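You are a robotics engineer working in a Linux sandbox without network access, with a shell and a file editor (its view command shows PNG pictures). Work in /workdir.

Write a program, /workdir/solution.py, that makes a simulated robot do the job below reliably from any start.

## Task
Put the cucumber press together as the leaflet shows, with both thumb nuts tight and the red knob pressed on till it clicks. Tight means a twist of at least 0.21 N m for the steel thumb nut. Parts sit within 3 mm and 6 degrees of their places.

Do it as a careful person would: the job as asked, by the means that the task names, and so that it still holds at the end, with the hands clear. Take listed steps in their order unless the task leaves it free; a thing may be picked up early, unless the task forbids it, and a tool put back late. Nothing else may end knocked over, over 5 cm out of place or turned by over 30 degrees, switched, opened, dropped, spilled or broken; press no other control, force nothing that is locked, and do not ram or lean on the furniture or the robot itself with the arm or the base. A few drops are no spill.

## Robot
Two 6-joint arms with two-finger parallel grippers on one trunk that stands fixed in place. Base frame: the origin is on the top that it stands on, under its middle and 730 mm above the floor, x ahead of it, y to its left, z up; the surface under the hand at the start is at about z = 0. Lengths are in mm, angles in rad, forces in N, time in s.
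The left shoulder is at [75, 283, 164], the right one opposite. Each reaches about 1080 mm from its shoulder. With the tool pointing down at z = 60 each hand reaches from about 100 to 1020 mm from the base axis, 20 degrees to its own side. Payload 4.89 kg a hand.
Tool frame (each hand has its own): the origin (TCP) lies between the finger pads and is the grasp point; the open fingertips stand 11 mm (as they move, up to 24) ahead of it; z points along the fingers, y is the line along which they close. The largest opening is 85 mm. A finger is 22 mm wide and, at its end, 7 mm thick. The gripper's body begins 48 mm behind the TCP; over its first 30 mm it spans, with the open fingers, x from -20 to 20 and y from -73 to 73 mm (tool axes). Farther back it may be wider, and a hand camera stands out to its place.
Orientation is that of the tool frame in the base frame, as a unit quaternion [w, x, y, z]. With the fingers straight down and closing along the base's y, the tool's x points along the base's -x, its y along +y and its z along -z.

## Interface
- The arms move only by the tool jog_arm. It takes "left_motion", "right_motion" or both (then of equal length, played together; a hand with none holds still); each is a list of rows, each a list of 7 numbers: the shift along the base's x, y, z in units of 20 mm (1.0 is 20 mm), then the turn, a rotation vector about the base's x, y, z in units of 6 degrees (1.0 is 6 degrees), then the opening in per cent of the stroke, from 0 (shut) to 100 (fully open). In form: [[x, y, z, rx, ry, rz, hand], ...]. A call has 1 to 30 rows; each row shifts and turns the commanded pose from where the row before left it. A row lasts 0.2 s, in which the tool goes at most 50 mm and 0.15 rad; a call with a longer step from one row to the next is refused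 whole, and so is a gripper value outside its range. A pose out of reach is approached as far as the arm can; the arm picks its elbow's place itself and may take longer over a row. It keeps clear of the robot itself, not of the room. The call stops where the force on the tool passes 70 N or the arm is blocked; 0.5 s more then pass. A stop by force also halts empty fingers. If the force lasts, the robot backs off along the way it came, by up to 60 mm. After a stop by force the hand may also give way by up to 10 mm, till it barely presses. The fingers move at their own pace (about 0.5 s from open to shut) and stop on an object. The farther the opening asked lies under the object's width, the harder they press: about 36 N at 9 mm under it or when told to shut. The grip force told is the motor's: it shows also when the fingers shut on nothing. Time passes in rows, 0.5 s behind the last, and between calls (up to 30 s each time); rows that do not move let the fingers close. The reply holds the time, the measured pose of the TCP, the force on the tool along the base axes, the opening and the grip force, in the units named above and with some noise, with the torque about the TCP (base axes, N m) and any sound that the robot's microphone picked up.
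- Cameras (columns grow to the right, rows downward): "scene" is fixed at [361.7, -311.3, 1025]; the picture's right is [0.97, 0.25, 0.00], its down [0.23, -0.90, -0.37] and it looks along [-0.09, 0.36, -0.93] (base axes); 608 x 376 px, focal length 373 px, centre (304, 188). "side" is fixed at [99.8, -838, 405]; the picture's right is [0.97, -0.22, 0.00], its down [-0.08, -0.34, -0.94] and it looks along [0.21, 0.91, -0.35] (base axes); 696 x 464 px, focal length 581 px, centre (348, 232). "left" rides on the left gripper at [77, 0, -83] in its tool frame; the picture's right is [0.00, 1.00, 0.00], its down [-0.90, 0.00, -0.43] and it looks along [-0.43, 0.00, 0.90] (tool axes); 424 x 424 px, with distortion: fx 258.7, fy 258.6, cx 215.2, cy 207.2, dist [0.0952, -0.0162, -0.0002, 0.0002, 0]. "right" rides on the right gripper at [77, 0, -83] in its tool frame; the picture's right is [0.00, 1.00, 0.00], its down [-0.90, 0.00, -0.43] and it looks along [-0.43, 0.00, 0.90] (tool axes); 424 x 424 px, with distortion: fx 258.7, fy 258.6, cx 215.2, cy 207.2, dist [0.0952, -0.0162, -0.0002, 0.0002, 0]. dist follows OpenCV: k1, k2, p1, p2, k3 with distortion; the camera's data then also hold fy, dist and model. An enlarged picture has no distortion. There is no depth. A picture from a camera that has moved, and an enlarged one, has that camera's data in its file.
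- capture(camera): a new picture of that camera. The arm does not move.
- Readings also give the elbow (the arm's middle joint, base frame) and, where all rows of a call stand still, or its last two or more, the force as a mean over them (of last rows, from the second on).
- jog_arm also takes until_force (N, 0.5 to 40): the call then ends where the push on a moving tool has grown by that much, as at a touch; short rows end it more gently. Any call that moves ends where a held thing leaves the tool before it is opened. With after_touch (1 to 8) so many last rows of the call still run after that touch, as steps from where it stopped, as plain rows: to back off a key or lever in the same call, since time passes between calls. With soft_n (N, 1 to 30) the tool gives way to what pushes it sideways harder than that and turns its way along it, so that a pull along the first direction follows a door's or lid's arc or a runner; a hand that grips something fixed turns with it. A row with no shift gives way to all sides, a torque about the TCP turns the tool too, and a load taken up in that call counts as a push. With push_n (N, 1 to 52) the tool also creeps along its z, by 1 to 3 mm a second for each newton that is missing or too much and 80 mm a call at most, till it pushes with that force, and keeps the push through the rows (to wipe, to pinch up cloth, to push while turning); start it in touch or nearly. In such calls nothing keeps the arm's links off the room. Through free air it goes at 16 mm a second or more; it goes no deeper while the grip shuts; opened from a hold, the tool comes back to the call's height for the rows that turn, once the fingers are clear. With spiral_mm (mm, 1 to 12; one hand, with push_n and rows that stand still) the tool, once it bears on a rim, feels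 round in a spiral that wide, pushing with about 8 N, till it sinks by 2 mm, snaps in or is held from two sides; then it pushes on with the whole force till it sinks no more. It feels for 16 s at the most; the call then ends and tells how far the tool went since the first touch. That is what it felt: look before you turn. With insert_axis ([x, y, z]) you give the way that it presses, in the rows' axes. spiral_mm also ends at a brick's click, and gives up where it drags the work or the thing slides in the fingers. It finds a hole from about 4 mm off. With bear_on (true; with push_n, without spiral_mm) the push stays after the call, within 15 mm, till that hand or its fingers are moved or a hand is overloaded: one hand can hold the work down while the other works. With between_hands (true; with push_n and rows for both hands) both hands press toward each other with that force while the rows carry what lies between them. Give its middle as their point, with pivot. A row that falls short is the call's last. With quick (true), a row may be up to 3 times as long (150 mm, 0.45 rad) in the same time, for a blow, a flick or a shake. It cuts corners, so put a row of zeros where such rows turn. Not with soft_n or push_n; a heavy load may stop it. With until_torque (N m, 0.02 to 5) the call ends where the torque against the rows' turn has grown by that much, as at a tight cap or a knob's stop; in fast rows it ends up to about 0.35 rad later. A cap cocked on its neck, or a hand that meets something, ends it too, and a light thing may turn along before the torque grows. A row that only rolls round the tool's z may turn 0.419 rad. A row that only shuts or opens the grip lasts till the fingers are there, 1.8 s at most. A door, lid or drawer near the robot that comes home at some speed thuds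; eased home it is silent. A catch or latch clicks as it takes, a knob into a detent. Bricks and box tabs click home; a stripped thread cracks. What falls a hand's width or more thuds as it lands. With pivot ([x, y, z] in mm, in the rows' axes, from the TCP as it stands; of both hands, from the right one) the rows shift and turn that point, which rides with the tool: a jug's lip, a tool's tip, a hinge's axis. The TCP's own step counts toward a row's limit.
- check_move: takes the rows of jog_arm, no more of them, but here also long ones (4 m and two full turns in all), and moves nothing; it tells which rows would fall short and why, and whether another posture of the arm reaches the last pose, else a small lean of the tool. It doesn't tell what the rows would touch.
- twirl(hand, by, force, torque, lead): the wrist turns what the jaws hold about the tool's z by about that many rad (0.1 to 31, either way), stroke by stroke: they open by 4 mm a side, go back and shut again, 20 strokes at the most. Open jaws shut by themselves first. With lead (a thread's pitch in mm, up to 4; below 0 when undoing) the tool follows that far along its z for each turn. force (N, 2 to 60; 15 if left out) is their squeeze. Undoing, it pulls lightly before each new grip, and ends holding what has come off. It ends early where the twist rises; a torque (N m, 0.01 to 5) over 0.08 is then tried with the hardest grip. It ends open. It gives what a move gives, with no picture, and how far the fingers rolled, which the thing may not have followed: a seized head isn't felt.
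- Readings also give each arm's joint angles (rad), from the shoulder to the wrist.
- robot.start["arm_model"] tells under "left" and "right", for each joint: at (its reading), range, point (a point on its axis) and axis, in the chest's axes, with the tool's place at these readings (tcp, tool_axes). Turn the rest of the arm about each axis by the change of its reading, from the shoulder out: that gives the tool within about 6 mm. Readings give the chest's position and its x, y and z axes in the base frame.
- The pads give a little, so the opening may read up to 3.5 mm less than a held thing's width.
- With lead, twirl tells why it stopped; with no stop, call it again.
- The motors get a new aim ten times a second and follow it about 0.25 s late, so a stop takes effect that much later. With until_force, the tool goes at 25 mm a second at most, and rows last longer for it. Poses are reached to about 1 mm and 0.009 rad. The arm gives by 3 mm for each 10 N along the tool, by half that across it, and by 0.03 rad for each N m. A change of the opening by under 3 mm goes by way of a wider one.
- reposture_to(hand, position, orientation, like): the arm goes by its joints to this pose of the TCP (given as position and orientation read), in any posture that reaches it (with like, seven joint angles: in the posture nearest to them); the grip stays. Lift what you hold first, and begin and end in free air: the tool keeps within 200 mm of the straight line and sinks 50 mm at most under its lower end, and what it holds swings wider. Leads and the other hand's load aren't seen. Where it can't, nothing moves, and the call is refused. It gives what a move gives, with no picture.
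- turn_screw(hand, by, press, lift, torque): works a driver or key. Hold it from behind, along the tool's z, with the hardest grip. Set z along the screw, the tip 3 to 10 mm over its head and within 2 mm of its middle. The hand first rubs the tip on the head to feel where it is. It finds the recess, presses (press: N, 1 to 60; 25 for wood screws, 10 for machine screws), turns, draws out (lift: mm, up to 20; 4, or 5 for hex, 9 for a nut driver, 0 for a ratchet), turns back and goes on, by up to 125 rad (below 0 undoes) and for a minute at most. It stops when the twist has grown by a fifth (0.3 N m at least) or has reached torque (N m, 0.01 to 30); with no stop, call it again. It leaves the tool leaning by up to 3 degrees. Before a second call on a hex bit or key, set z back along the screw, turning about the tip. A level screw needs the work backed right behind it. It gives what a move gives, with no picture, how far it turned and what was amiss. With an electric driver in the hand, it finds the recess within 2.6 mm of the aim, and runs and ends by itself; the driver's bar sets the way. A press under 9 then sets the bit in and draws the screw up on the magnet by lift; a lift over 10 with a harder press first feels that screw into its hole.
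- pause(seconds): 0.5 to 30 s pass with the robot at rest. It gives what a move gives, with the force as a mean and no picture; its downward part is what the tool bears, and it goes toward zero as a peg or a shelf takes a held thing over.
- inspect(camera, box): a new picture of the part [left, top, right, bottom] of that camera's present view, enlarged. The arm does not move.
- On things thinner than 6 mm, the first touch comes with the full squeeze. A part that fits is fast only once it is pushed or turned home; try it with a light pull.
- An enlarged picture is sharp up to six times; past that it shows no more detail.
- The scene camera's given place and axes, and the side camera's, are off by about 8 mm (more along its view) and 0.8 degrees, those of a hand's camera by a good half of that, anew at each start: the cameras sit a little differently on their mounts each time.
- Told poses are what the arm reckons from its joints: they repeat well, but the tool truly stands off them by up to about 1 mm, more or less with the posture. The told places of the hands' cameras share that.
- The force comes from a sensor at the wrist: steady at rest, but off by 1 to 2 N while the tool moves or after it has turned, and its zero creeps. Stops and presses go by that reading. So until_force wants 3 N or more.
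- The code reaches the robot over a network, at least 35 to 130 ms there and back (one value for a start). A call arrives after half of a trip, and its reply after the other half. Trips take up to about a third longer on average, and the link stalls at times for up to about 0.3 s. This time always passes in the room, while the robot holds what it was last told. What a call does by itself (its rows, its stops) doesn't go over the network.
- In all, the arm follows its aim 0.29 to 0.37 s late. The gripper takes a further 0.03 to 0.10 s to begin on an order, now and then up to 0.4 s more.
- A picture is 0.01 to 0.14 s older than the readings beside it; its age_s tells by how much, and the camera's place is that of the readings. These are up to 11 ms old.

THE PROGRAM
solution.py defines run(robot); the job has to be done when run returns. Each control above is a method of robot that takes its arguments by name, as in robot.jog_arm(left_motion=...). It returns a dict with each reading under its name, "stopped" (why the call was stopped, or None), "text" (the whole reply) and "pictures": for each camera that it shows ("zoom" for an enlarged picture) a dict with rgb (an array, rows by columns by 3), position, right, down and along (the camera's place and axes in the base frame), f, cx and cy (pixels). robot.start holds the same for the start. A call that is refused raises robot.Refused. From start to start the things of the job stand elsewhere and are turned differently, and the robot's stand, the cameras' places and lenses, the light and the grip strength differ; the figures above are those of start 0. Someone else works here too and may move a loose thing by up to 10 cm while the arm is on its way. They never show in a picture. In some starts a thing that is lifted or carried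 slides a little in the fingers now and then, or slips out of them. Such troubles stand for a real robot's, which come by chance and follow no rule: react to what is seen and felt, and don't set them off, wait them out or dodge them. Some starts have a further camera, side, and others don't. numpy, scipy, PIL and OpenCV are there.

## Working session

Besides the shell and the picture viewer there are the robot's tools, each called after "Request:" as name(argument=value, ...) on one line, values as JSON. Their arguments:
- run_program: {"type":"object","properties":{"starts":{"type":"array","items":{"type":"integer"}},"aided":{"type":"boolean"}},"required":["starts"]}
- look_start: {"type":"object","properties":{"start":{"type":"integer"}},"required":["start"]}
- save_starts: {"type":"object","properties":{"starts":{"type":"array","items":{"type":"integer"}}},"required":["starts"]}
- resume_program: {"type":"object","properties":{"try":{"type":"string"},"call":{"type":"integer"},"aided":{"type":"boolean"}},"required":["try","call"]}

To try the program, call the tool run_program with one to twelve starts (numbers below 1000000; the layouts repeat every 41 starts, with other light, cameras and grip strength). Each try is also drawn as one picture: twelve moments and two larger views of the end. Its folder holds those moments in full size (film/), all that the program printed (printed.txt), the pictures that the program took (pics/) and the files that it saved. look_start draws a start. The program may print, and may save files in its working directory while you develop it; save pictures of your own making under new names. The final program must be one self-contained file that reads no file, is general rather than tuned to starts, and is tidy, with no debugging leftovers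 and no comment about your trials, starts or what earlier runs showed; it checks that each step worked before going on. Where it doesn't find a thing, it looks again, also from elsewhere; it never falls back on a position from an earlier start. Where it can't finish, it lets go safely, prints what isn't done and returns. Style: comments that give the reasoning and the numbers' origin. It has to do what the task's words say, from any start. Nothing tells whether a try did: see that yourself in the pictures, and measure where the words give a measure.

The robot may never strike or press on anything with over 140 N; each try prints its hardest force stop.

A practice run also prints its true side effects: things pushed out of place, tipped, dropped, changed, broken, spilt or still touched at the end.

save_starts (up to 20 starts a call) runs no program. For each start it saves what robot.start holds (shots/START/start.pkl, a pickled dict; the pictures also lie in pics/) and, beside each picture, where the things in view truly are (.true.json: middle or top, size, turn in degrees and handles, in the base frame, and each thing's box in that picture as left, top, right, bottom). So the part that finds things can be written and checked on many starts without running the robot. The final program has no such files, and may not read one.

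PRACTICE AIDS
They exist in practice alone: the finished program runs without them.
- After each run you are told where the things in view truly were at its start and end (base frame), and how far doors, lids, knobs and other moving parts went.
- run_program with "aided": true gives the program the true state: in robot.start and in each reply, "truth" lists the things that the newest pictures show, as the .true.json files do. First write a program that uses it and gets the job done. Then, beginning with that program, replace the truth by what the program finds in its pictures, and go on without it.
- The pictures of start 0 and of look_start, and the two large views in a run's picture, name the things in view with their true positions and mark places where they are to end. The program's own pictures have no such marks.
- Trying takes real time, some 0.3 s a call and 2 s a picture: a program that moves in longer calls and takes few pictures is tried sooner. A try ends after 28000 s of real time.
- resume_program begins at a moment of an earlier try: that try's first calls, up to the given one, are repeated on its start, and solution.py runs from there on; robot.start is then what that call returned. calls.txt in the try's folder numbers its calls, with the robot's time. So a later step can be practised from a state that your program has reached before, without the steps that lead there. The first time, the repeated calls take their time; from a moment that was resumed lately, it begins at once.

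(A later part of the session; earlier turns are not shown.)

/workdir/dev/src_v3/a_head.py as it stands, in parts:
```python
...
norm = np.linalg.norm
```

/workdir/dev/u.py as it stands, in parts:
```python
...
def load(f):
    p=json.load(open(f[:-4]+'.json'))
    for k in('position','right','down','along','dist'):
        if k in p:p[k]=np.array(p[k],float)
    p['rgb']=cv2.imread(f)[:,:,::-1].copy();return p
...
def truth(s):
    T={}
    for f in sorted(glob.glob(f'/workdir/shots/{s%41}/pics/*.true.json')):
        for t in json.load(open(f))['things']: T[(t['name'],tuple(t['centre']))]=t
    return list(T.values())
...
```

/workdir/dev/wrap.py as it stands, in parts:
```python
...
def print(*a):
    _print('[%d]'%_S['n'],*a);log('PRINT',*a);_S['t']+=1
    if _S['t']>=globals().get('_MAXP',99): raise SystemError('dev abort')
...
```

```bash
cd /workdir; cat dev/wrap.py dev/p5.py dev/build.py dev/sub.py dev/L; cat dev/v.py; cat dev/tr.py dev/show.py; ls runs | tail -30
```

```text
# ======== dev wrapper
import pickle,time,traceback,sys
np.set_printoptions(precision=2,suppress=True,linewidth=250)
_L=open('log.txt','w');_S={'n':0,'t':0,'truth':{},'fits':[],'views':{}}
def log(*a): _print(*a,file=_L,flush=True)
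_print=print
def print(*a):
    _print('[%d]'%_S['n'],*a);log('PRINT',*a);_S['t']+=1
    if _S['t']>=globals().get('_MAXP',99): raise SystemError('dev abort')
class _Robot:
    def __init__(s,r): s.r=r;s.start=r.start;s.Refused=r.Refused
    def __getattr__(s,name):
        def f(**k):
            _S['n']+=1
            try: o=getattr(s.r,name)(**k)
            except Exception as e: log(_S['n'],name,'REFUSED',e);raise
            extra=[l for l in o['text'].split('\n') if not l.startswith(('left_','right_','chest','time','left joints','right joints','head pan'))]
            h=k.get('hand') or k.get('camera') or ('left' if 'left_motion' in k else 'right' if 'right_motion' in k else _S.get('h','right'));_S['h']=h
            who='<'.join(f.name for f in traceback.extract_stack()[-2:-8:-1] if f.name not in('call','follow','run','fit_part','g','_run','<module>','<genexpr>'))[:44]
            if name=='check_move':
                if 'fall short' in o['text']: log(_S['n'],'check',h[0],who,o['text'][:260].replace('\n',' '))
            elif name in('inspect','capture'): _S['truth'][_S['n']]=o.get('truth');_S['pic']=_S['n']
            elif 'quiet' in _S: _S['quiet'].append(round(o[h+'_moment'][2]*100))
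            else: log(_S['n'],'%.0fs'%o['time'],name[:5],h[0],who,'n%d'%len(k.get(h+'_motion',[])),o[h+'_position'],'F',o[h+'_contact_force'],'M',o[h+'_moment'],'w',o[h+'_width'],o[h+'_grasp_force'],'ey%.0f'%o['left_elbow'][1],' '.join(extra).replace("the force on the tool changed by as much as was asked; the commanded pose now lies on the row's line, as far along as the tool got",'TOUCH')[:400])
            return o
        return f
_vi=View.__init__
def _vinit(s,picture,camera):
    _vi(s,picture,camera);s.n=_S.get('pic');_S['views'][s.n]=({k:v for k,v in picture.items() if k!='rgb'},_S['h'],s.clear)
View.__init__=_vinit
_fit=fit;_best=best_fit
def _ename(edges):
    for k,v in globals().items():
        if isinstance(v,Part) and v.edges[0][0] is edges[0][0]: return k
    return 'PIN' if edges[0][0] is PIN[0][0] else 'STUDS'
def _logfit(who,views,edges,guess,freedom,fr,q):
    d=inv(guess)@fr;T=_S['truth'].get(views[-1].n);e='';nm=_ename(edges)
    if T:
        key={'STRAINER':'funnel','PIN':'plunger','STUDS':'press base','BASE':'press base'}.get(nm,nm.lower())
        T=[t for t in T if t['name'].endswith(key)]
        if T: t=min(T,key=lambda t:norm(fr[:2,3]-t['centre'][:2]));hh={'PIN':94,'STUDS':153,'BASE':153}.get(nm) or globals()[nm].height;e='ERR %s tilt %s/%.1f'%((apply(fr,(0,0,hh/2))-t['centre']).round(1),t['tilt'],np.degrees(tilt_of(fr)))
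    log('   FIT',who,nm,[v.n for v in views],'q%.2f'%q,fr[:3,3].round(1),'d',d[:3,3].round(1),np.degrees(turn_of(d)).round(1),e)
    _S['fits'].append(dict(who=who,name=nm,views=[v.n for v in views],guess=guess,frame=fr,q=q,mount=views[0].camera.mount,freedom=freedom,edges=edges))
def fit(views,edges,guess,freedom,*a,**k):
    fr,q=_fit(views,edges,guess,freedom,*a,**k);who=sys._getframe(1).f_code.co_name
    if who=='fit_standing': who=sys._getframe(2).f_code.co_name if freedom[2]==0 else 'search'
    if who not in('search','best_fit','<listcomp>'): _logfit(who,views,edges,guess,freedom,fr,q)
    return fr,q
def best_fit(views,edges,guesses,freedom):
    fr,q=_best(views,edges,guesses,freedom);_logfit(sys._getframe(1).f_code.co_name,views,edges,guesses[0],freedom,fr,q);return fr,q
_cal=Camera.calibrate
def _calib(s,*a):
    r=_cal(s,*a);log('   MOUNT',s.mount[:3,3],np.degrees(turn_of(s.mount)),'miss',r);return r
Camera.calibrate=_calib
_tw=Job.twist
def twist(s,arm):
    _S['quiet']=[];r=_tw(s,arm);log('   TWIST %.2f'%r,_S.pop('quiet'));return r
Job.twist=twist
_search=search
def search(views,part,*a):
    t=time.process_time();r=_search(views,part,*a);log('   SEARCH',part.name,[v.n for v in views],[f[:3,3].round() for f in r[:4]],'%.1fs'%(time.process_time()-t));return r
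_run=run
def run(robot):
    t=time.time()
    try: _run(_Robot(robot));_print('END')
    except Exception: log(traceback.format_exc());_print(traceback.format_exc()[-200:] if 'dev abort' not in traceback.format_exc()[-30:] else 'abort')
    finally:
        _S['views']={k:(p,h,np.packbits(c),c.shape) for k,(p,h,c) in _S['views'].items()}
        pickle.dump(_S,open('rec.pkl','wb'));log('real %.0f s, cpu %.0f'%(time.time()-t,time.process_time()))
_MAXP=5
import glob,sys
def src(pat='*'): return ''.join(open(f).read() for f in sorted(glob.glob(f'/workdir/dev/src/{pat}.py')))
if __name__=='__main__':
    s=src()
    for f in sys.argv[1:]: s+='\n'+open(f).read()
    open('/workdir/solution.py','w').write(s);compile(s,'s','exec');print(s.count('\n'),'lines')
import os;os.chdir('/workdir/dev/src')
def sub(f,a,b,n=1):
    s=open(f).read();assert a in s,a;open(f,'w').write(s.replace(a,b) if n==0 else s.replace(a,b,n))
def between(f,a,b,new):
    s=open(f).read();i=s.index(a);j=s.index(b,i+1) if b else len(s);open(f,'w').write(s[:i]+new+s[j:])
#!/bin/bash
# usage: L run from to
awk -v a=${2:-0} -v b=${3:-99999} '{if($1 ~ /^[0-9]+$/) n=$1; if(n>=a&&n<=b) print}' /workdir/runs/$1/log.txt | sed 's/jog_a //; s/ ey[0-9]*//; s/stopped in row//; s/(right hand)://; s/(left hand)://; s/, /,/g; s/  */ /g' | cut -c1-${4:-210}
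import sys,time;sys.path.insert(0,'/workdir/dev')
from u import *
from mont import mont
from build import src
exec(src('[abc]_*'))
NAMES={'press base':BASE,'juice cup':CUP,'press shelf':SHELF,'strainer funnel':STRAINER,'press barrel':BARREL,'press plunger':PLUNGER,'press yoke':YOKE,'steel thumb nut':NUT,'palm knob':KNOB}
def tpose(t): return upright((*t['centre'][:2],t['foot_top_z'][0]),np.radians(t['yaw']))
def draw(view,edges,T,im=None,sc=1,col=(0,255,255)):
    if im is None: im=cv2.resize(np.uint8(np.exp(view.log)-11.5)[:,:,::-1],None,fx=sc,fy=sc,interpolation=cv2.INTER_CUBIC)
    for pts,*_ in edges:
        p,n=view.outline(apply(T,pts),20)
        for u in view.project(p):
            if abs(u).max()<5000: cv2.circle(im,tuple(np.int32(((u+.5)*sc-.5)*16).tolist()),10,col,-1,cv2.LINE_AA,4)
    return im
def label(im,t): cv2.putText(im,t,(3,14),0,0.45,(0,255,255),1);return im
class Run:
    def __init__(s,name):
        s.d='/workdir/runs/'+name;s.S=pickle.load(open(s.d+'/rec.pkl','rb'));s.fits=s.S['fits'];s.name=name
        fs=sorted(glob.glob(s.d+'/pics/*_zoom.png'),key=lambda f:int(f.split('/')[-1].split('_')[0]))
        ks=sorted(s.S['views']);s.files=dict(zip(ks,fs[-len(ks):]))
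    def view(s,n,mount=None,cam=None):
        p,h,c,sh=s.S['views'][n];p=dict(p,rgb=cv2.imread(s.files[n])[:,:,::-1])
        if cam is None: cam=Camera();cam.mount=np.eye(4) if mount is None else mount
        v=View(p,cam);v.clear=np.unpackbits(c)[:sh[0]*sh[1]].reshape(sh);v.n=n;v.hand=h;return v
    def views(s,f):
        cam=Camera();cam.mount=f['mount'];return [s.view(n,cam=cam) for n in f['views']]
    def true(s,n,key,near=None):
        T=[t for t in s.S['truth'].get(n) or [] if t['name'].endswith(key)]
        return min(T,key=lambda t:0 if near is None else norm(near[:2]-t['centre'][:2])) if T else None
import pickle,sys
S=pickle.load(open('/workdir/runs/%s/rec.pkl'%sys.argv[1],'rb'));last={}
for n,T in S['truth'].items():
    if not int(sys.argv[3])<=n<=int(sys.argv[4]):continue
    for t in T or []:
        if t['name'].split()[-1] in sys.argv[2]:
            k=(t['centre'],t['yaw'],t['tilt'],t['foot_top_z'])
            if k not in last.setdefault(t['name'],[]): print(n,t['name'],*k);last[t['name']].append(k)
# show.py RUN[,RUN] who[,who] [NAME,NAME] [size] [cols]
from v import *
a=sys.argv+['']*4;size=int(a[4] or 300);ims=[]
for name in a[1].split(','):
    R=Run(name)
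    for f in R.fits:
        if (f['who'] in a[2].split(',') or str(f['views'][-1]) in a[2].split(',')) and (a[3] in('','-') or f['name'] in a[3].split(',')):
            E=f.get('edges') or globals().get(f['name'],[]);E=E.edges if isinstance(E,Part) else E
            for v in R.views(f):
                sc=size/v.log.shape[0];ims.append(label(draw(v,E,f['frame'],sc=sc),'%s %s %d q%.2f'%(name[9:],f['who'],v.n,f['q'])))
cols=int(a[5] or 5);ims=[cv2.resize(i,(size,size)) for i in ims[:30]];ims+=[ims[0]*0]*(-len(ims)%cols)
cv2.imwrite('/tmp/m.png',np.vstack([np.hstack(ims[i:i+cols]) for i in range(0,len(ims),cols)]));print(len(ims))
014_start3
015_start3
016_start3
017_start3
018_start35
018_start7
019_start35
019_start7
020_start0
020_start1
020_start10
020_start11
020_start2
020_start4
020_start5
020_start6
020_start8
020_start9
021_start12
021_start13
021_start14
021_start15
021_start16
021_start17
021_start18
021_start19
021_start20
021_start21
021_start22
021_start23
```

```bash
cd /workdir; cat dev/reg.py dev/slides.py; ls runs/021_start20
```

```text
import os;os.environ['OMP_NUM_THREADS']='1';os.environ['OPENBLAS_NUM_THREADS']='1'
import v as M
from v import *
import collections,multiprocessing as mp
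np.set_printoptions(precision=2,suppress=True,linewidth=200);cv2.setNumThreads(1)
VAR=eval(sys.argv[1])
def one(name):
    R=Run(name);out=[]
    for f in R.fits:
        w,nm=f['who'],f['name']
        if w not in sys.argv[2].split(','): continue
        key={'STRAINER':'funnel','PIN':'plunger','STUDS':'press base','BASE':'press base'}.get(nm,nm.lower())
        t=R.true(f['views'][-1],key,f['frame'][:3,3])
        if not t or t['tilt']>10: continue
        hh={'PIN':94,'STUDS':153,'BASE':153}.get(nm) or globals()[nm].height
        V=R.views(f);real=norm((apply(f['frame'],(0,0,hh/2))-t['centre'])[:2])<12
        res=[]
        for var in VAR:
            M.INSET=var;g=f['guess']
            if w in('locate','pick'): fr,q=fit_standing(V[0],globals()[nm],pose((1.5,-1.5,0))@g,(10,5,2.5))
            elif w=='gauge':
                g=raised(g,t['centre'][2]-hh/2-g[2,3]);fr,q=best_fit(V,f['edges'],[raised(g,d)@pose(turn=(0,p,0)) for d in(4.5,1.5,-1.5,-4.5) for p in((0,-.06,.06) if nm in('SHELF','YOKE') else (0,))],f['freedom'])
            elif w in('sight_seat','seated'): fr,q=best_fit(V,f['edges'],around(g,2.5),f['freedom'])
            else: fr,q=fit(V,f['edges'],g,f['freedom'],(2.5,1.5,1,.8))
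            e=apply(fr,(0,0,hh/2))-t['centre'];res.append((q,norm(e[:2]),abs(e[2])))
        out.append(((w,nm,bool(real)),res))
    return out
D=collections.defaultdict(list)
names=[d.split('/')[-1] for a in sys.argv[3:] for d in sorted(glob.glob('/workdir/runs/%s_start*'%a))]
for o in mp.Pool(2).map(one,names,1):
    for k,r in o: D[k].append(r)
for k in sorted(D):
    A=np.array(D[k]);s='%-10s %-8s %d n%-3d'%(*k,len(A))
    for i in range(len(VAR)):
        s+=' | q %.2f %.2f xy %.2f %.1f z %.2f %.1f'%(A[:,i,0].min(),A[:,i,0].mean(),A[:,i,1].mean(),A[:,i,1].max(),A[:,i,2].mean(),A[:,i,2].max()) if k[2] else ' | false q max %.2f'%A[:,i,0].max()
    print(s)
import pickle,sys,re,numpy as np,glob
for d in sorted(sum([glob.glob('/workdir/runs/%s_start*'%a) for a in sys.argv[1:]],[])):
    try:S=pickle.load(open(d+'/rec.pkl','rb'))
    except Exception: continue
    out=[];cur=None;pos=None
    for l in open(d+'/log.txt'):
        m=re.match(r'(\d+) (\d+)s jog_a (.) (\S+) n\d+ \[(.*?)\].* w ([\d.]+) ([\d.]+)',l)
        if m:
            pos=np.array(eval(m[5]));t=int(m[2]);gf=m[7]
            if cur and 'let_go' in m[4]: out.append(cur['nm'][:3]+'(%ds)'%(t-cur['t'])+''.join(cur['ev']) if cur['ev'] else '.');cur=None
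        if cur and 'slipped' in l: out.append(cur['nm'][:3]+''.join(cur['ev'])+' OUT@%ds,z%d'%(t-cur['t'],pos[2]));cur=None
        m=re.match(r' +FIT (\w+) (\w+) \[(?:\d+, )?(\d+)\]',l)
        if m:
            if m[1]=='grab': cur=dict(nm=m[2],t=t,ev=[],off=None)
            if cur:
                key={'STRAINER':'funnel'}.get(cur['nm'],cur['nm'].lower())
                T=[x for x in S['truth'].get(int(m[3])) or [] if x['name'].endswith(key) and np.linalg.norm(pos[:2]-x['centre'][:2])<25]
                if T:
                    o=pos[2]-T[0]['centre'][2]
                    if cur['off'] is None: cur['off']=o
                    elif abs(o-cur['off'])>1.8: cur['ev'].append(' %+.0f@%ds'%(o-cur['off'],t-cur['t']));cur['off']=o
    print(d.split('/')[-1],' | '.join(out))
calls.txt
film
film.png
log.txt
pics
printed.txt
rec.pkl
solution.py
```

```bash
cd /workdir; grep -n -E "hardest press|leant" runs/02[01]_*/log.txt | cut -c1-420 | head -20; dev/L 021_start20 0 30 230 | head -40
```

```text
runs/021_start18/log.txt:116:104 100s jog_a l travel<look_over<calibrate<prepare n13 [276.6, 98.0, 295.5] F [2.5, 0.8, 2.6] M [-0.13, 0.39, -0.07] w 85.1 0.1 ey488 the left forearm leant on something, up to 59 N hardest press of base, trunk or arm so far: 59 N
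runs/021_start18/log.txt:121:107 105s jog_a l travel<look_over<calibrate<prepare n17 [289.9, 85.5, 295.4] F [1.1, 0.6, 2.0] M [-0.09, 0.19, -0.05] w 85.1 0.1 ey477 hardest press of base, trunk or arm so far: 59 N
runs/021_start18/log.txt:186:170 123s jog_a l travel<look_over<calibrate<prepare n17 [182.1, 50.0, 189.6] F [-0.9, 0.6, -0.2] M [-0.1, -0.16, 0.0] w 85.1 0.0 ey492 hardest press of base, trunk or arm so far: 59 N
runs/021_start18/log.txt:190:173 126s jog_a l travel<look_over<calibrate<prepare n12 [189.9, 21.1, 399.7] F [-0.7, 0.4, 0.2] M [-0.05, -0.1, -0.02] w 85.1 0.2 ey487 the left forearm leant on something, up to 49 N hardest press of base, trunk or arm so far: 59 N
runs/021_start18/log.txt:197:176 133s jog_a l travel<look_over<find_base<prepare n9 [290.3, -109.1, 294.9] F [-0.6, 0.4, 0.5] M [-0.08, -0.06, -0.02] w 85.1 0.0 ey359 hardest press of base, trunk or arm so far: 59 N
runs/021_start18/log.txt:200:179 138s jog_a l travel<park<use<examine n17 [120.0, 129.9, 693.5] F [1.1, 0.6, 2.1] M [-0.08, 0.18, -0.06] w 85.1 0.0 ey430 hardest press of base, trunk or arm so far: 59 N
runs/021_start18/log.txt:201:181 142s jog_a r travel<look_over<examine n16 [167.8, 69.8, 295.8] F [-0.1, 0.0, 1.6] M [0.01, -0.03, -0.01] w 85.1 0.0 ey430 hardest press of base, trunk or arm so far: 59 N
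runs/021_start18/log.txt:203:186 146s jog_a r travel<pick<persist n10 [113.1, 15.7, 58.1] F [0.6, -0.1, 1.7] M [0.04, 0.07, -0.01] w 72.0 0.0 ey430 hardest press of base, trunk or arm so far: 59 N
runs/021_start18/log.txt:205:188 148s jog_a r move<grab<pick n7 [113.2, 15.7, 32.2] F [0.3, 0.9, 0.1] M [-0.13, 0.05, -0.01] w 72.0 0.1 ey430 hardest press of base, trunk or arm so far: 59 N
runs/021_start18/log.txt:206:189 150s jog_a r move<grab<pick n3 [113.3, 15.9, 26.9] F [0.2, -1.3, -0.5] M [0.19, 0.03, 0.01] w 72.0 0.1 ey430 hardest press of base, trunk or arm so far: 59 N
runs/021_start18/log.txt:207:190 151s jog_a r open_to<grab<pick<persist n1 [113.3, 15.9, 26.9] F [0.2, -1.1, -0.5] M [0.16, 0.03, 0.01] w 59.9 0.2 ey430 hardest press of base, trunk or arm so far: 59 N
runs/021_start18/log.txt:208:191 152s jog_a r open_to<grab<pick<persist n1 [113.3, 15.9, 27.0] F [0.5, -1.3, -0.6] M [0.16, 0.08, 0.01] w 56.0 29.8 ey430 hardest press of base, trunk or arm so far: 59 N
runs/021_start18/log.txt:210:193 154s jog_a r move<pick<persist n4 [112.8, 15.2, 59.0] F [0.2, -0.9, -1.5] M [0.12, 0.03, -0.01] w 56.0 29.8 ey430 hardest press of base, trunk or arm so far: 59 N
runs/021_start18/log.txt:211:196 158s jog_a r travel<look_over<find_base<sight_seat n16 [297.1, -49.9, 225.1] F [0.1, -0.6, -0.7] M [0.07, 0.04, 0.0] w 56.0 29.5 ey430 hardest press of base, trunk or arm so far: 59 N
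runs/021_start18/log.txt:214:201 162s jog_a r travel<place<persist n11 [252.7, -111.6, 66.7] F [-0.4, -0.2, -0.3] M [0.06, -0.05, -0.01] w 56.0 29.3 ey430 hardest press of base, trunk or arm so far: 59 N
runs/021_start18/log.txt:216:203 163s jog_a r move<insert<place n1 [253.3, -110.5, 66.5] F [0.0, -0.7, -0.5] M [0.09, -0.01, 0.02] w 56.0 29.4 ey430 hardest press of base, trunk or arm so far: 59 N
runs/021_start18/log.txt:217:204 164s jog_a r move<insert<place n2 [252.9, -111.4, 60.9] F [0.4, 0.1, -1.1] M [-0.01, 0.05, -0.03] w 56.0 29.5 ey430 hardest press of base, trunk or arm so far: 59 N
runs/021_start18/log.txt:218:205 166s jog_a r move<insert<place n8 [253.4, -110.4, 53.4] F [0.1, 0.5, 1.6] M [-0.06, -0.02, 0.0] w 56.0 30.1 ey430 hardest press of base, trunk or arm so far: 59 N stopped in row 8 (right hand): TOUCH
runs/021_start18/log.txt:220:207 168s jog_a r open_to<let_go<place<persist n1 [253.4, -110.4, 53.4] F [0.5, -0.1, 0.8] M [0.03, 0.06, 0.0] w 68.9 0.1 ey430 hardest press of base, trunk or arm so far: 59 N
runs/021_start18/log.txt:221:208 169s jog_a r move<let_go<place n3 [252.7, -111.1, 81.8] F [0.3, 0.6, 0.7] M [-0.09, 0.04, -0.02] w 68.9 0.0 ey430 hardest press of base, trunk or arm so far: 59 N
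1 1s r move<prepare<persist n2 [497.1,-259.0,420.1] F [0.0,-0.5,-0.4] M [0.09,0.0,-0.01] w 85.1 0.1 
2 3s l move<prepare<persist n4 [535.5,293.1,419.4] F [0.7,-0.1,-1.2] M [0.03,0.12,0.0] w 85.1 0.0 
4 5s r travel<prepare<persist n7 [379.4,-300.2,419.7] F [0.4,0.1,0.0] M [0.03,0.05,0.01] w 85.1 0.1 
6 8s l travel<prepare<persist n7 [419.6,279.7,449.7] F [0.5,0.5,-0.2] M [-0.05,0.08,0.0] w 85.1 0.0 
8 12s l travel<park<use<survey n15 [120.1,130.6,694.3] F [-1.4,-0.2,-1.6] M [0.06,-0.2,0.01] w 85.1 0.1 
10 16s r travel<survey<prepare<persist n17 [340.2,-250.0,410.3] F [0.3,0.0,0.0] M [0.04,0.1,0.12] w 85.1 0.1 
14 23s r travel<survey<prepare<persist n30 [300.1,1.1,410.6] F [-0.3,-0.3,0.1] M [0.05,-0.13,-0.12] w 85.1 0.1 
18 27s r travel<survey<prepare<persist n12 [299.1,287.7,410.2] F [-0.5,-0.9,0.3] M [0.12,-0.16,-0.13] w 85.1 0.1 
 SEARCH juice cup [11,12,15,16,19,20] [array([146.,179., 0.])] 0.6s
 SEARCH barrel [11,12,15,16,19,20] [array([ 229.,-216., 0.])] 0.9s
 SEARCH thumb nut [11,12,15,16,19,20] [array([ 319.,-310., 0.]),array([ 436.,-411., 0.]),array([ 273.,-502., 0.]),array([ 209.,-502., -0.])] 0.7s
22 35s r travel<look_over<calibrate<prepare n24 [281.0,-273.5,399.9] F [-0.2,0.4,-0.3] M [-0.04,0.02,0.05] w 85.1 0.0 
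 FIT calibrate BARREL [23] q1.00 [ 226.5 -218. -5.1] d [ 0.5 -2. -5.1] [0. 0. 0.] ERR [-2.5 -0. -5.1] tilt 0/0.0
 FIT calibrate BARREL [23] q0.07 [ 232.4 -270.5 -0.2] d [ 2.4 1.5 -0.2] [0. 0. 0.] ERR [ 3.4 -52.5 -0.2] tilt 0/0.0
 FIT calibrate BARREL [23] q0.08 [ 181.7 -192.8 0.2] d [-0.3 -0.8 0.2] [0. 0. 0.] ERR [-47.3 25.2 0.2] tilt 0/0.0
25 38s r travel<look_over<calibrate<prepare n8 [280.3,-272.9,190.6] F [-0.2,0.0,0.2] M [0.01,0.01,0.07] w 85.1 0.1 
 FIT calibrate BARREL [26] q1.00 [ 228.1 -220.3 -6. ] d [-1.9 -0.3 -6. ] [0. 0. 0.] ERR [-0.9 -2.3 -6. ] tilt 0/0.0
 FIT calibrate BARREL [26] q0.10 [ 254.3 -265.6 -0.1] d [-3.7 -1.6 -0.1] [0. 0. 0.] ERR [ 25.3 -47.6 -0.1] tilt 0/0.0
 FIT calibrate BARREL [26] q0.11 [ 189.4 -183. 0. ] d [-0.6 1. 0. ] [0. 0. 0.] ERR [-39.6 35. 0. ] tilt 0/0.0
28 42s r travel<look_over<calibrate<prepare n13 [166.4,-44.8,294.7] F [0.2,0.2,-0.1] M [0.0,0.09,0.09] w 85.1 0.1 
 FIT calibrate BARREL [29] q0.91 [ 227.3 -216.6 -7.8] d [ 1.3 -4.6 -7.8] [0. 0. 0.] ERR [-1.7 1.4 -7.8] tilt 0/0.0
 FIT calibrate BARREL [29] q0.05 [ 324. -241.6 -1.1] d [ 2. 2.4 -1.1] [0. 0. 0.] ERR [ 95. -23.6 -1.1] tilt 0/0.0
 FIT calibrate BARREL [29] q0.02 [ 191.3 -208.4 -0.2] d [-2.7 -0.4 -0.2] [0. 0. 0.] ERR [-37.7 9.6 -0.2] tilt 0/0.0
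```

```bash
cd /workdir; cat dev/u.py | head -40; cat > dev/lay.py <<'E'
from u import *
import numpy as np
for s in range(41):
    T=truth(s)
    T=T if isinstance(T,list) else list(T.values())
    out=[]
    for t in T:
        c=np.array(t['centre']);top=t['foot_top_z'][1]
        for nm,ax in(('R',(60,-420)),('L',(60,420))):
            d=np.linalg.norm(c[:2]-ax)
            if d<300 and top>45: out.append('%s %s d%.0f b%.0f top%.0f'%(nm,t['name'],d,np.degrees(np.arctan2(c[1]-ax[1],c[0]-ax[0])),top))
    if out: print(s,out)
E
cd dev; python3 lay.py
```

```text
import json,numpy as np,cv2
from scipy.spatial.transform import Rotation as Rot
np.set_printoptions(precision=2,suppress=True,linewidth=200)
def load(f):
    p=json.load(open(f[:-4]+'.json'))
    for k in('position','right','down','along','dist'):
        if k in p:p[k]=np.array(p[k],float)
    p['rgb']=cv2.imread(f)[:,:,::-1].copy();return p
def ray(p,u,v):
    return p['along']+p['right']*(u-p['cx'])/p['f']+p['down']*(v-p['cy'])/p['f']
def onplane(p,u,v,P0,n):
    d=ray(p,u,v);return p['position']+d*((np.array(P0)-p['position'])@n)/(d@n)
import glob,pickle
def truth(s):
    T={}
    for f in sorted(glob.glob(f'/workdir/shots/{s%41}/pics/*.true.json')):
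        for t in json.load(open(f))['things']: T[(t['name'],tuple(t['centre']))]=t
    return list(T.values())
def tri(ps,uvs):
    A=np.zeros((3,3));b=np.zeros(3)
    for p,uv in zip(ps,uvs):
        d=ray(p,*uv);d/=np.linalg.norm(d);M=np.eye(3)-np.outer(d,d);A+=M;b+=M@p['position']
    return np.linalg.solve(A,b)
def recs(d):
    rec,T=pickle.load(open(d+'/rec.pkl','rb'));fs=sorted(glob.glob(d+'/pics/*_zoom.png'),key=lambda f:int(f.split('/')[-1].split('_')[0]))
    assert len(fs)==len(rec),(len(fs),len(rec))
    for r,f in zip(rec,fs): r[3]['rgb']=cv2.imread(f)[:,:,::-1].copy();r[3]['file']=f
    return rec,T
0 ['R press plunger d216 b70 top94']
1 ['R round cell d264 b-10 top50']
3 ['R press plunger d250 b72 top94']
4 ['R press barrel d221 b-16 top60', 'R round cell d298 b-29 top50']
5 ['R press plunger d245 b60 top94']Traceback (most recent call last):
  File "/workdir/dev/lay.py", line 8, in <module>
    c=np.array(t['centre']);top=t['foot_top_z'][1]
                                ~^^^^^^^^^^^^^^
KeyError: 'foot_top_z'
```

```bash
cd /workdir; sed -i "s/    for t in T:/    for t in [t for t in T if 'foot_top_z' in t]:/" dev/lay.py; (cd dev; python3 lay.py | cut -c1-200); grep -E "leant|pressed" runs/02[01]_*/log.txt | cut -c1-330 | head; for r in runs/02[01]_*; do grep -m1 "hardest press" $r/log.txt | cut -c1-300; done
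```

```text
0 ['R press plunger d216 b70 top94']
1 ['R round cell d264 b-10 top50']
3 ['R press plunger d250 b72 top94']
4 ['R press barrel d221 b-16 top60', 'R round cell d298 b-29 top50']
5 ['R press plunger d245 b60 top94']
6 ['R press plunger d135 b-16 top94']
10 ['R press barrel d261 b87 top60']
11 ['R round cell d298 b-29 top50', 'R round cell d243 b-37 top50']
12 ['R press barrel d255 b83 top60', 'L press plunger d292 b-102 top94']
14 ['R press barrel d229 b20 top60']
15 ['R press base d267 b62 top153']
17 ['R press plunger d267 b35 top94', 'R round cell d264 b-10 top50']
18 ['R press barrel d240 b86 top60', 'R press plunger d164 b31 top94', 'R round cell d216 b-42 top50']
19 ['R press barrel d204 b59 top60']
20 ['R press barrel d263 b50 top60', 'R press plunger d128 b63 top94']
21 ['R press barrel d213 b22 top60', 'R round cell d298 b-29 top50', 'R round cell d243 b-37 top50']
22 ['L press barrel d235 b-75 top60']
23 ['R press barrel d261 b27 top60']
24 ['R press barrel d213 b42 top60']
26 ['R press barrel d299 b28 top60', 'R press plunger d166 b68 top94', 'R round cell d230 b-24 top50']
27 ['R press plunger d201 b69 top94']
29 ['R press barrel d182 b12 top60', 'R press plunger d225 b73 top94']
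30 ['R press plunger d284 b29 top94', 'R round cell d298 b-29 top50']
32 ['R press plunger d198 b31 top94']
33 ['R press barrel d207 b71 top60', 'R round cell d298 b-29 top50']
34 ['R press barrel d197 b1 top60', 'R round cell d298 b-29 top50']
36 ['R round cell d264 b-10 top50']
37 ['R press barrel d201 b33 top60', 'R round cell d264 b-10 top50']
38 ['R round cell d298 b-29 top50']
39 ['R round cell d298 b-29 top50']
40 ['R press plunger d276 b29 top94']
runs/021_start18/log.txt:104 100s jog_a l travel<look_over<calibrate<prepare n13 [276.6, 98.0, 295.5] F [2.5, 0.8, 2.6] M [-0.13, 0.39, -0.07] w 85.1 0.1 ey488 the left forearm leant on something, up to 59 N hardest press of base, trunk or arm so far: 59 N
runs/021_start18/log.txt:173 126s jog_a l travel<look_over<calibrate<prepare n12 [189.9, 21.1, 399.7] F [-0.7, 0.4, 0.2] M [-0.05, -0.1, -0.02] w 85.1 0.2 ey487 the left forearm leant on something, up to 49 N hardest press of base, trunk or arm so far: 59 N
runs/021_start19/log.txt:81 82s jog_a l travel<look_over<calibrate<prepare n13 [342.1, 209.6, 295.2] F [-2.2, 2.4, 4.0] M [-0.52, -0.52, -0.1] w 85.2 0.1 ey454 the left forearm leant on something, up to 27 N
runs/021_start20/log.txt:34 50s jog_a r travel<look_over<calibrate<prepare n14 [280.8, -304.0, 294.7] F [0.0, 0.1, -0.1] M [-0.01, -0.03, -0.04] w 85.1 0.1 ey430 the right upper arm leant on something, up to 62 N hardest press of base, trunk or arm so far: 59 N stops so far: 1 stopped in row 11 (right hand): the arm was blocked 
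runs/021_start20/log.txt:36 52s jog_a r travel<look_over<calibrate<prepare n14 [282.8, -305.2, 295.4] F [-0.2, 0.0, 0.0] M [0.0, -0.05, -0.05] w 85.1 0.0 ey430 the right upper arm leant on something, up to 77 N hardest press of base, trunk or arm so far: 76 N stops so far: 2 stopped in row 3 (right hand): the arm was blocked (up
runs/021_start20/log.txt:38 56s jog_a r travel<look_over<calibrate<prepare n17 [201.9, -143.7, 190.0] F [-0.5, -0.4, 0.3] M [0.04, -0.17, -0.14] w 85.1 0.1 ey430 the right upper arm leant on something, up to 64 N hardest press of base, trunk or arm so far: 76 N stops so far: 2
runs/021_start20/log.txt:60 84s jog_a l travel<look_over<calibrate<prepare n15 [39.1, -4.8, 294.9] F [-0.2, 0.4, -1.6] M [-0.05, -0.02, 0.01] w 85.1 0.0 ey501 the left forearm leant on something, up to 5 N hardest press of base, trunk or arm so far: 76 N stops so far: 2
104 100s jog_a l travel<look_over<calibrate<prepare n13 [276.6, 98.0, 295.5] F [2.5, 0.8, 2.6] M [-0.13, 0.39, -0.07] w 85.1 0.1 ey488 the left forearm leant on something, up to 59 N hardest press of base, trunk or arm so far: 59 N
34 50s jog_a r travel<look_over<calibrate<prepare n14 [280.8, -304.0, 294.7] F [0.0, 0.1, -0.1] M [-0.01, -0.03, -0.04] w 85.1 0.1 ey430 the right upper arm leant on something, up to 62 N hardest press of base, trunk or arm so far: 59 N stops so far: 1 stopped in row 11 (right hand): the arm was blo
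```

```bash
cd /workdir/dev; python3 slides.py 018 019 020 021; for r in ../runs/02[01]_*; do echo $r $(grep PRINT $r/log.txt | sed 's/PRINT Setback: //' | tr '\n' '|' | cut -c1-250); done
```

```text
018_start35 . | .
018_start7 . | .
019_start35 . | SHE(27s) +4@8s | . | . | . | . | . | . | . | .
019_start7 . | SHE(31s) +4@16s | STR(16s) +5@6s | . | . | . | . | . | .
020_start0 . | . | . | . | PLU OUT@2s,z130
020_start1 . | . | SHE OUT@5s,z295 | SHE OUT@4s,z208
020_start10 . | . | . | . | . | . | .
020_start11 . | . | . | . | . | . | . | .
020_start2 SHE(38s) +5@35s | . | . | PLU OUT@5s,z276 | PLU(21s) +4@7s
020_start4 
020_start5 . | . | . | . | . | . | . | .
020_start6 . | . | . | . | . | . | . | . | .
020_start8 . | . | . | . | . | . | .
020_start9 . | . | . | .
021_start12 . | SHE(31s) +4@10s | . | . | PLU(92s) +20@8s | . | . | . | . | .
021_start13 . | . | . | . | PLU(21s) +4@7s | . | . | NUT OUT@1s,z51 | NUT OUT@5s,z224 | . | KNO OUT@6s,z224 | .
021_start14 .
021_start15 . | . | . | . | . | . | . | . | .
021_start16 .
021_start17 .
021_start18 CUP(16s) +14@6s
021_start19 . | . | . | . | . | . | . | . | NUT OUT@11s,z103 | NUT OUT@5s,z224 | .
021_start20 . | SHE(33s) +6@17s
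021_start21 . | . | . | . | . | . | . | . | .
021_start22 .
021_start23 . | . | . | . | . | . | . | . | .
../runs/020_start0 the plunger slipped out of the hand.|the left arm cannot get out of the way.|the left arm cannot get out of the way.|
../runs/020_start1 the base is not where it was seen.|the shelf slipped out of the hand.|the shelf slipped out of the hand.|
../runs/020_start10 the base is not where it was seen.|the base is not where it was seen.|the base is not where it was seen.|
../runs/020_start11 the thumb nut is not on its stud.|the base is not where it was seen.|the base is not where it was seen.|
../runs/020_start2 the juice cup was not found within reach.|the plunger slipped out of the hand.|the base is not where it was seen.|
../runs/020_start4 PRINT Not done: the right arm cannot get out of the way|
../runs/020_start5 the juice cup has been moved.|the base is not where it was seen.|
../runs/020_start6
../runs/020_start8 the left arm cannot get out of the way.|the left arm cannot get out of the way.|the left arm cannot get out of the way.|
../runs/020_start9 the base is not where it was seen.|the base is not where it was seen.|the base is not where it was seen.|
../runs/021_start12 the shelf was not found within reach.|the plunger has been moved.|the plunger does not go home.|
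../runs/021_start13 the thumb nut slipped out of the hand.|the thumb nut slipped out of the hand.|the knob slipped out of the hand.|the knob does not go home.|the knob does not go home.|
../runs/021_start14 the shelf was not found within reach.|the shelf was not found within reach.|the shelf was not found within reach.|the shelf was not found within reach.|the shelf was not found within reach.|
../runs/021_start15
../runs/021_start16 the shelf was not found within reach.|the shelf was not found within reach.|the shelf was not found within reach.|the shelf was not found within reach.|the shelf was not found within reach.|
../runs/021_start17 the shelf was not found within reach.|the shelf was not found within reach.|the shelf was not found within reach.|the shelf was not found within reach.|the shelf was not found within reach.|
../runs/021_start18 the shelf was not found within reach.|the shelf was not found within reach.|the shelf was not found within reach.|the shelf was not found within reach.|the shelf was not found within reach.|
../runs/021_start19 the yoke does not go home.|the thumb nut has to be set down for a better grip.|the thumb nut slipped out of the hand.|the thumb nut slipped out of the hand.|the thumb nut does not get tight.|
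../runs/021_start20 the strainer has been moved.|the strainer was not found within reach.|the strainer was not found within reach.|the strainer was not found within reach.|the strainer was not found within reach.|
../runs/021_start21 the thumb nut has been moved.|
../runs/021_start22 the shelf was not found within reach.|the shelf was not found within reach.|the shelf was not found within reach.|the shelf was not found within reach.|the shelf was not found within reach.|
../runs/021_start23
```

```bash
cd /workdir/dev; cat > lay.py <<'E'
from u import *
for s in (0,6,18,20,26,27,29,32):
    out=[]
    for t in [t for t in truth(s) if 'foot_top_z' in t]:
        c=np.array(t['centre'])[:2]-(60,-420);d=np.linalg.norm(c)
        if t['name'].split()[-1] in 'cup shelf funnel barrel plunger base'.split():
            out.append('%s %s sw%.0f'%(t['name'].split()[-1],np.round(t['centre'][:2]),np.degrees(np.arctan2(c[1],c[0])-np.arcsin(min(1,134/d)))))
    print(s,out)
import pickle
S=pickle.load(open('/workdir/shots/0/start.pkl','rb'));m=S['arm_model']['right']
for k in m: print(k,m[k])
print([ (round(np.degrees(pickle.load(open('/workdir/shots/%d/start.pkl'%s,'rb'))['right_joint angles'][0])),round(np.degrees(pickle.load(open('/workdir/shots/%d/start.pkl'%s,'rb'))['left_joint angles'][0]))) for s in range(44)])
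E
python3 lay.py; grep -B3 "leant" ../runs/021_start1[89]/log.txt | grep jog_a | cut -c1-150
```

```text
0 ['base [202. -75.] sw47', 'cup [263.  74.] sw53', 'shelf [223. 295.] sw67', 'funnel [130. 131.] sw69', 'barrel [404. -23.] sw34', 'plunger [ 134. -217.] sw32']
6 ['base [240. -50.] sw45', 'cup [ 61. -98.] sw65', 'shelf [168. 221.] sw69', 'funnel [372.  30.] sw41', 'barrel [ 448. -304.] sw-3', 'plunger [ 190. -457.] sw-98']
18 ['base [ 254. -112.] sw36', 'cup [114.  16.] sw65', 'shelf [135. 149.] sw69', 'funnel [342.  18.] sw42', 'barrel [  77. -181.] sw52', 'plunger [ 200. -335.] sw-24']
20 ['base [140.  25.] sw63', 'cup [145. 185.] sw69', 'shelf [302. 212.] sw58', 'funnel [391. -89.] sw28', 'barrel [ 229. -218.] sw20', 'plunger [ 118. -306.] sw-27']
26 ['base [324. -26.] sw40', 'cup [149.   8.] sw60', 'shelf [388. 220.] sw52', 'funnel [178. 158.] sw65', 'barrel [ 323. -278.] sw2', 'plunger [ 121. -266.] sw14']
27 ['base [375.  33.] sw41', 'cup [203. -60.] sw48', 'shelf [189. 267.] sw68', 'funnel [186.  48.] sw59', 'barrel [ 443. -197.] sw13', 'plunger [ 131. -232.] sw27']
29 ['base [308.   6.] sw44', 'cup [133. -19.] sw60', 'shelf [399. 260.] sw53', 'funnel [459. -10.] sw32', 'barrel [ 238. -382.] sw-35', 'plunger [ 127. -205.] sw36']
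32 ['base [232. -99.] sw40', 'cup [248.  63.] sw54', 'shelf [403. 187.] sw49', 'funnel [416. -46.] sw31', 'barrel [ 382. -173.] sw18', 'plunger [ 229. -317.] sw-11']
at [0.13945, 0.09948, 0.0, 1.52734, 1.62647, 1.57219, 0.14067]
range [[-2.96706, 2.96706], [-1.65806, 1.95477], [0.0, 0.0], [0.03491, 2.86234], [-1.15192, 4.76475], [-2.96706, 2.96706], [-3.05433, 3.05433]]
point [[60.0, -420.0, 0.0], [40.8, -283.3, 0.0], [40.8, -283.3, 0.0], [100.8, -407.2, 422.9], [488.4, -352.8, 401.0], [470.8, -227.1, 401.0], [569.8, -213.3, 301.0]]
axis [[0.0, 0.0, 1.0], [-0.1389, 0.9903, 0.0], [0.0, 0.0, 0.0], [-0.1389, 0.9903, 0.0], [0.1389, -0.9903, 0.0], [-0.9903, -0.1389, 0.0003], [-0.0001, -0.0015, -1.0]]
slides [False, False, False, False, False, False, False]
tcp [569.8, -213.5, 158.9]
tool_axes [[-1.0, 0.0013, 0.0001], [0.0013, 1.0, -0.0015], [-0.0001, -0.0015, -1.0]]
[(8, -6), (0, 12), (7, -6), (16, -8), (-28, 32), (16, 1), (7, 0), (12, 13), (15, -9), (11, 2), (27, -20), (-14, 19), (39, -67), (-14, 10), (5, 6), (-2, 9), (14, -19), (8, -13), (-20, 31), (-18, 28), (3, -1), (-10, 25), (39, -99), (-19, 19), (-13, 10), (27, -18), (1, 5), (24, -9), (25, -21), (7, 5), (1, 5), (17, -1), (1, 14), (-7, 14), (-10, 20), (21, -15), (10, 8), (8, 0), (-8, 24), (-15, 21), (3, 9), (13, -7), (7, 10), (12, 11)]
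../runs/021_start18/log.txt:104 100s jog_a l travel<look_over<calibrate<prepare n13 [276.6, 98.0, 295.5] F [2.5, 0.8, 2.6] M [-0.13, 0.39, -0.07] w 85
../runs/021_start18/log.txt:173 126s jog_a l travel<look_over<calibrate<prepare n12 [189.9, 21.1, 399.7] F [-0.7, 0.4, 0.2] M [-0.05, -0.1, -0.02] w 8
../runs/021_start19/log.txt:81 82s jog_a l travel<look_over<calibrate<prepare n13 [342.1, 209.6, 295.2] F [-2.2, 2.4, 4.0] M [-0.52, -0.52, -0.1] w 85
```

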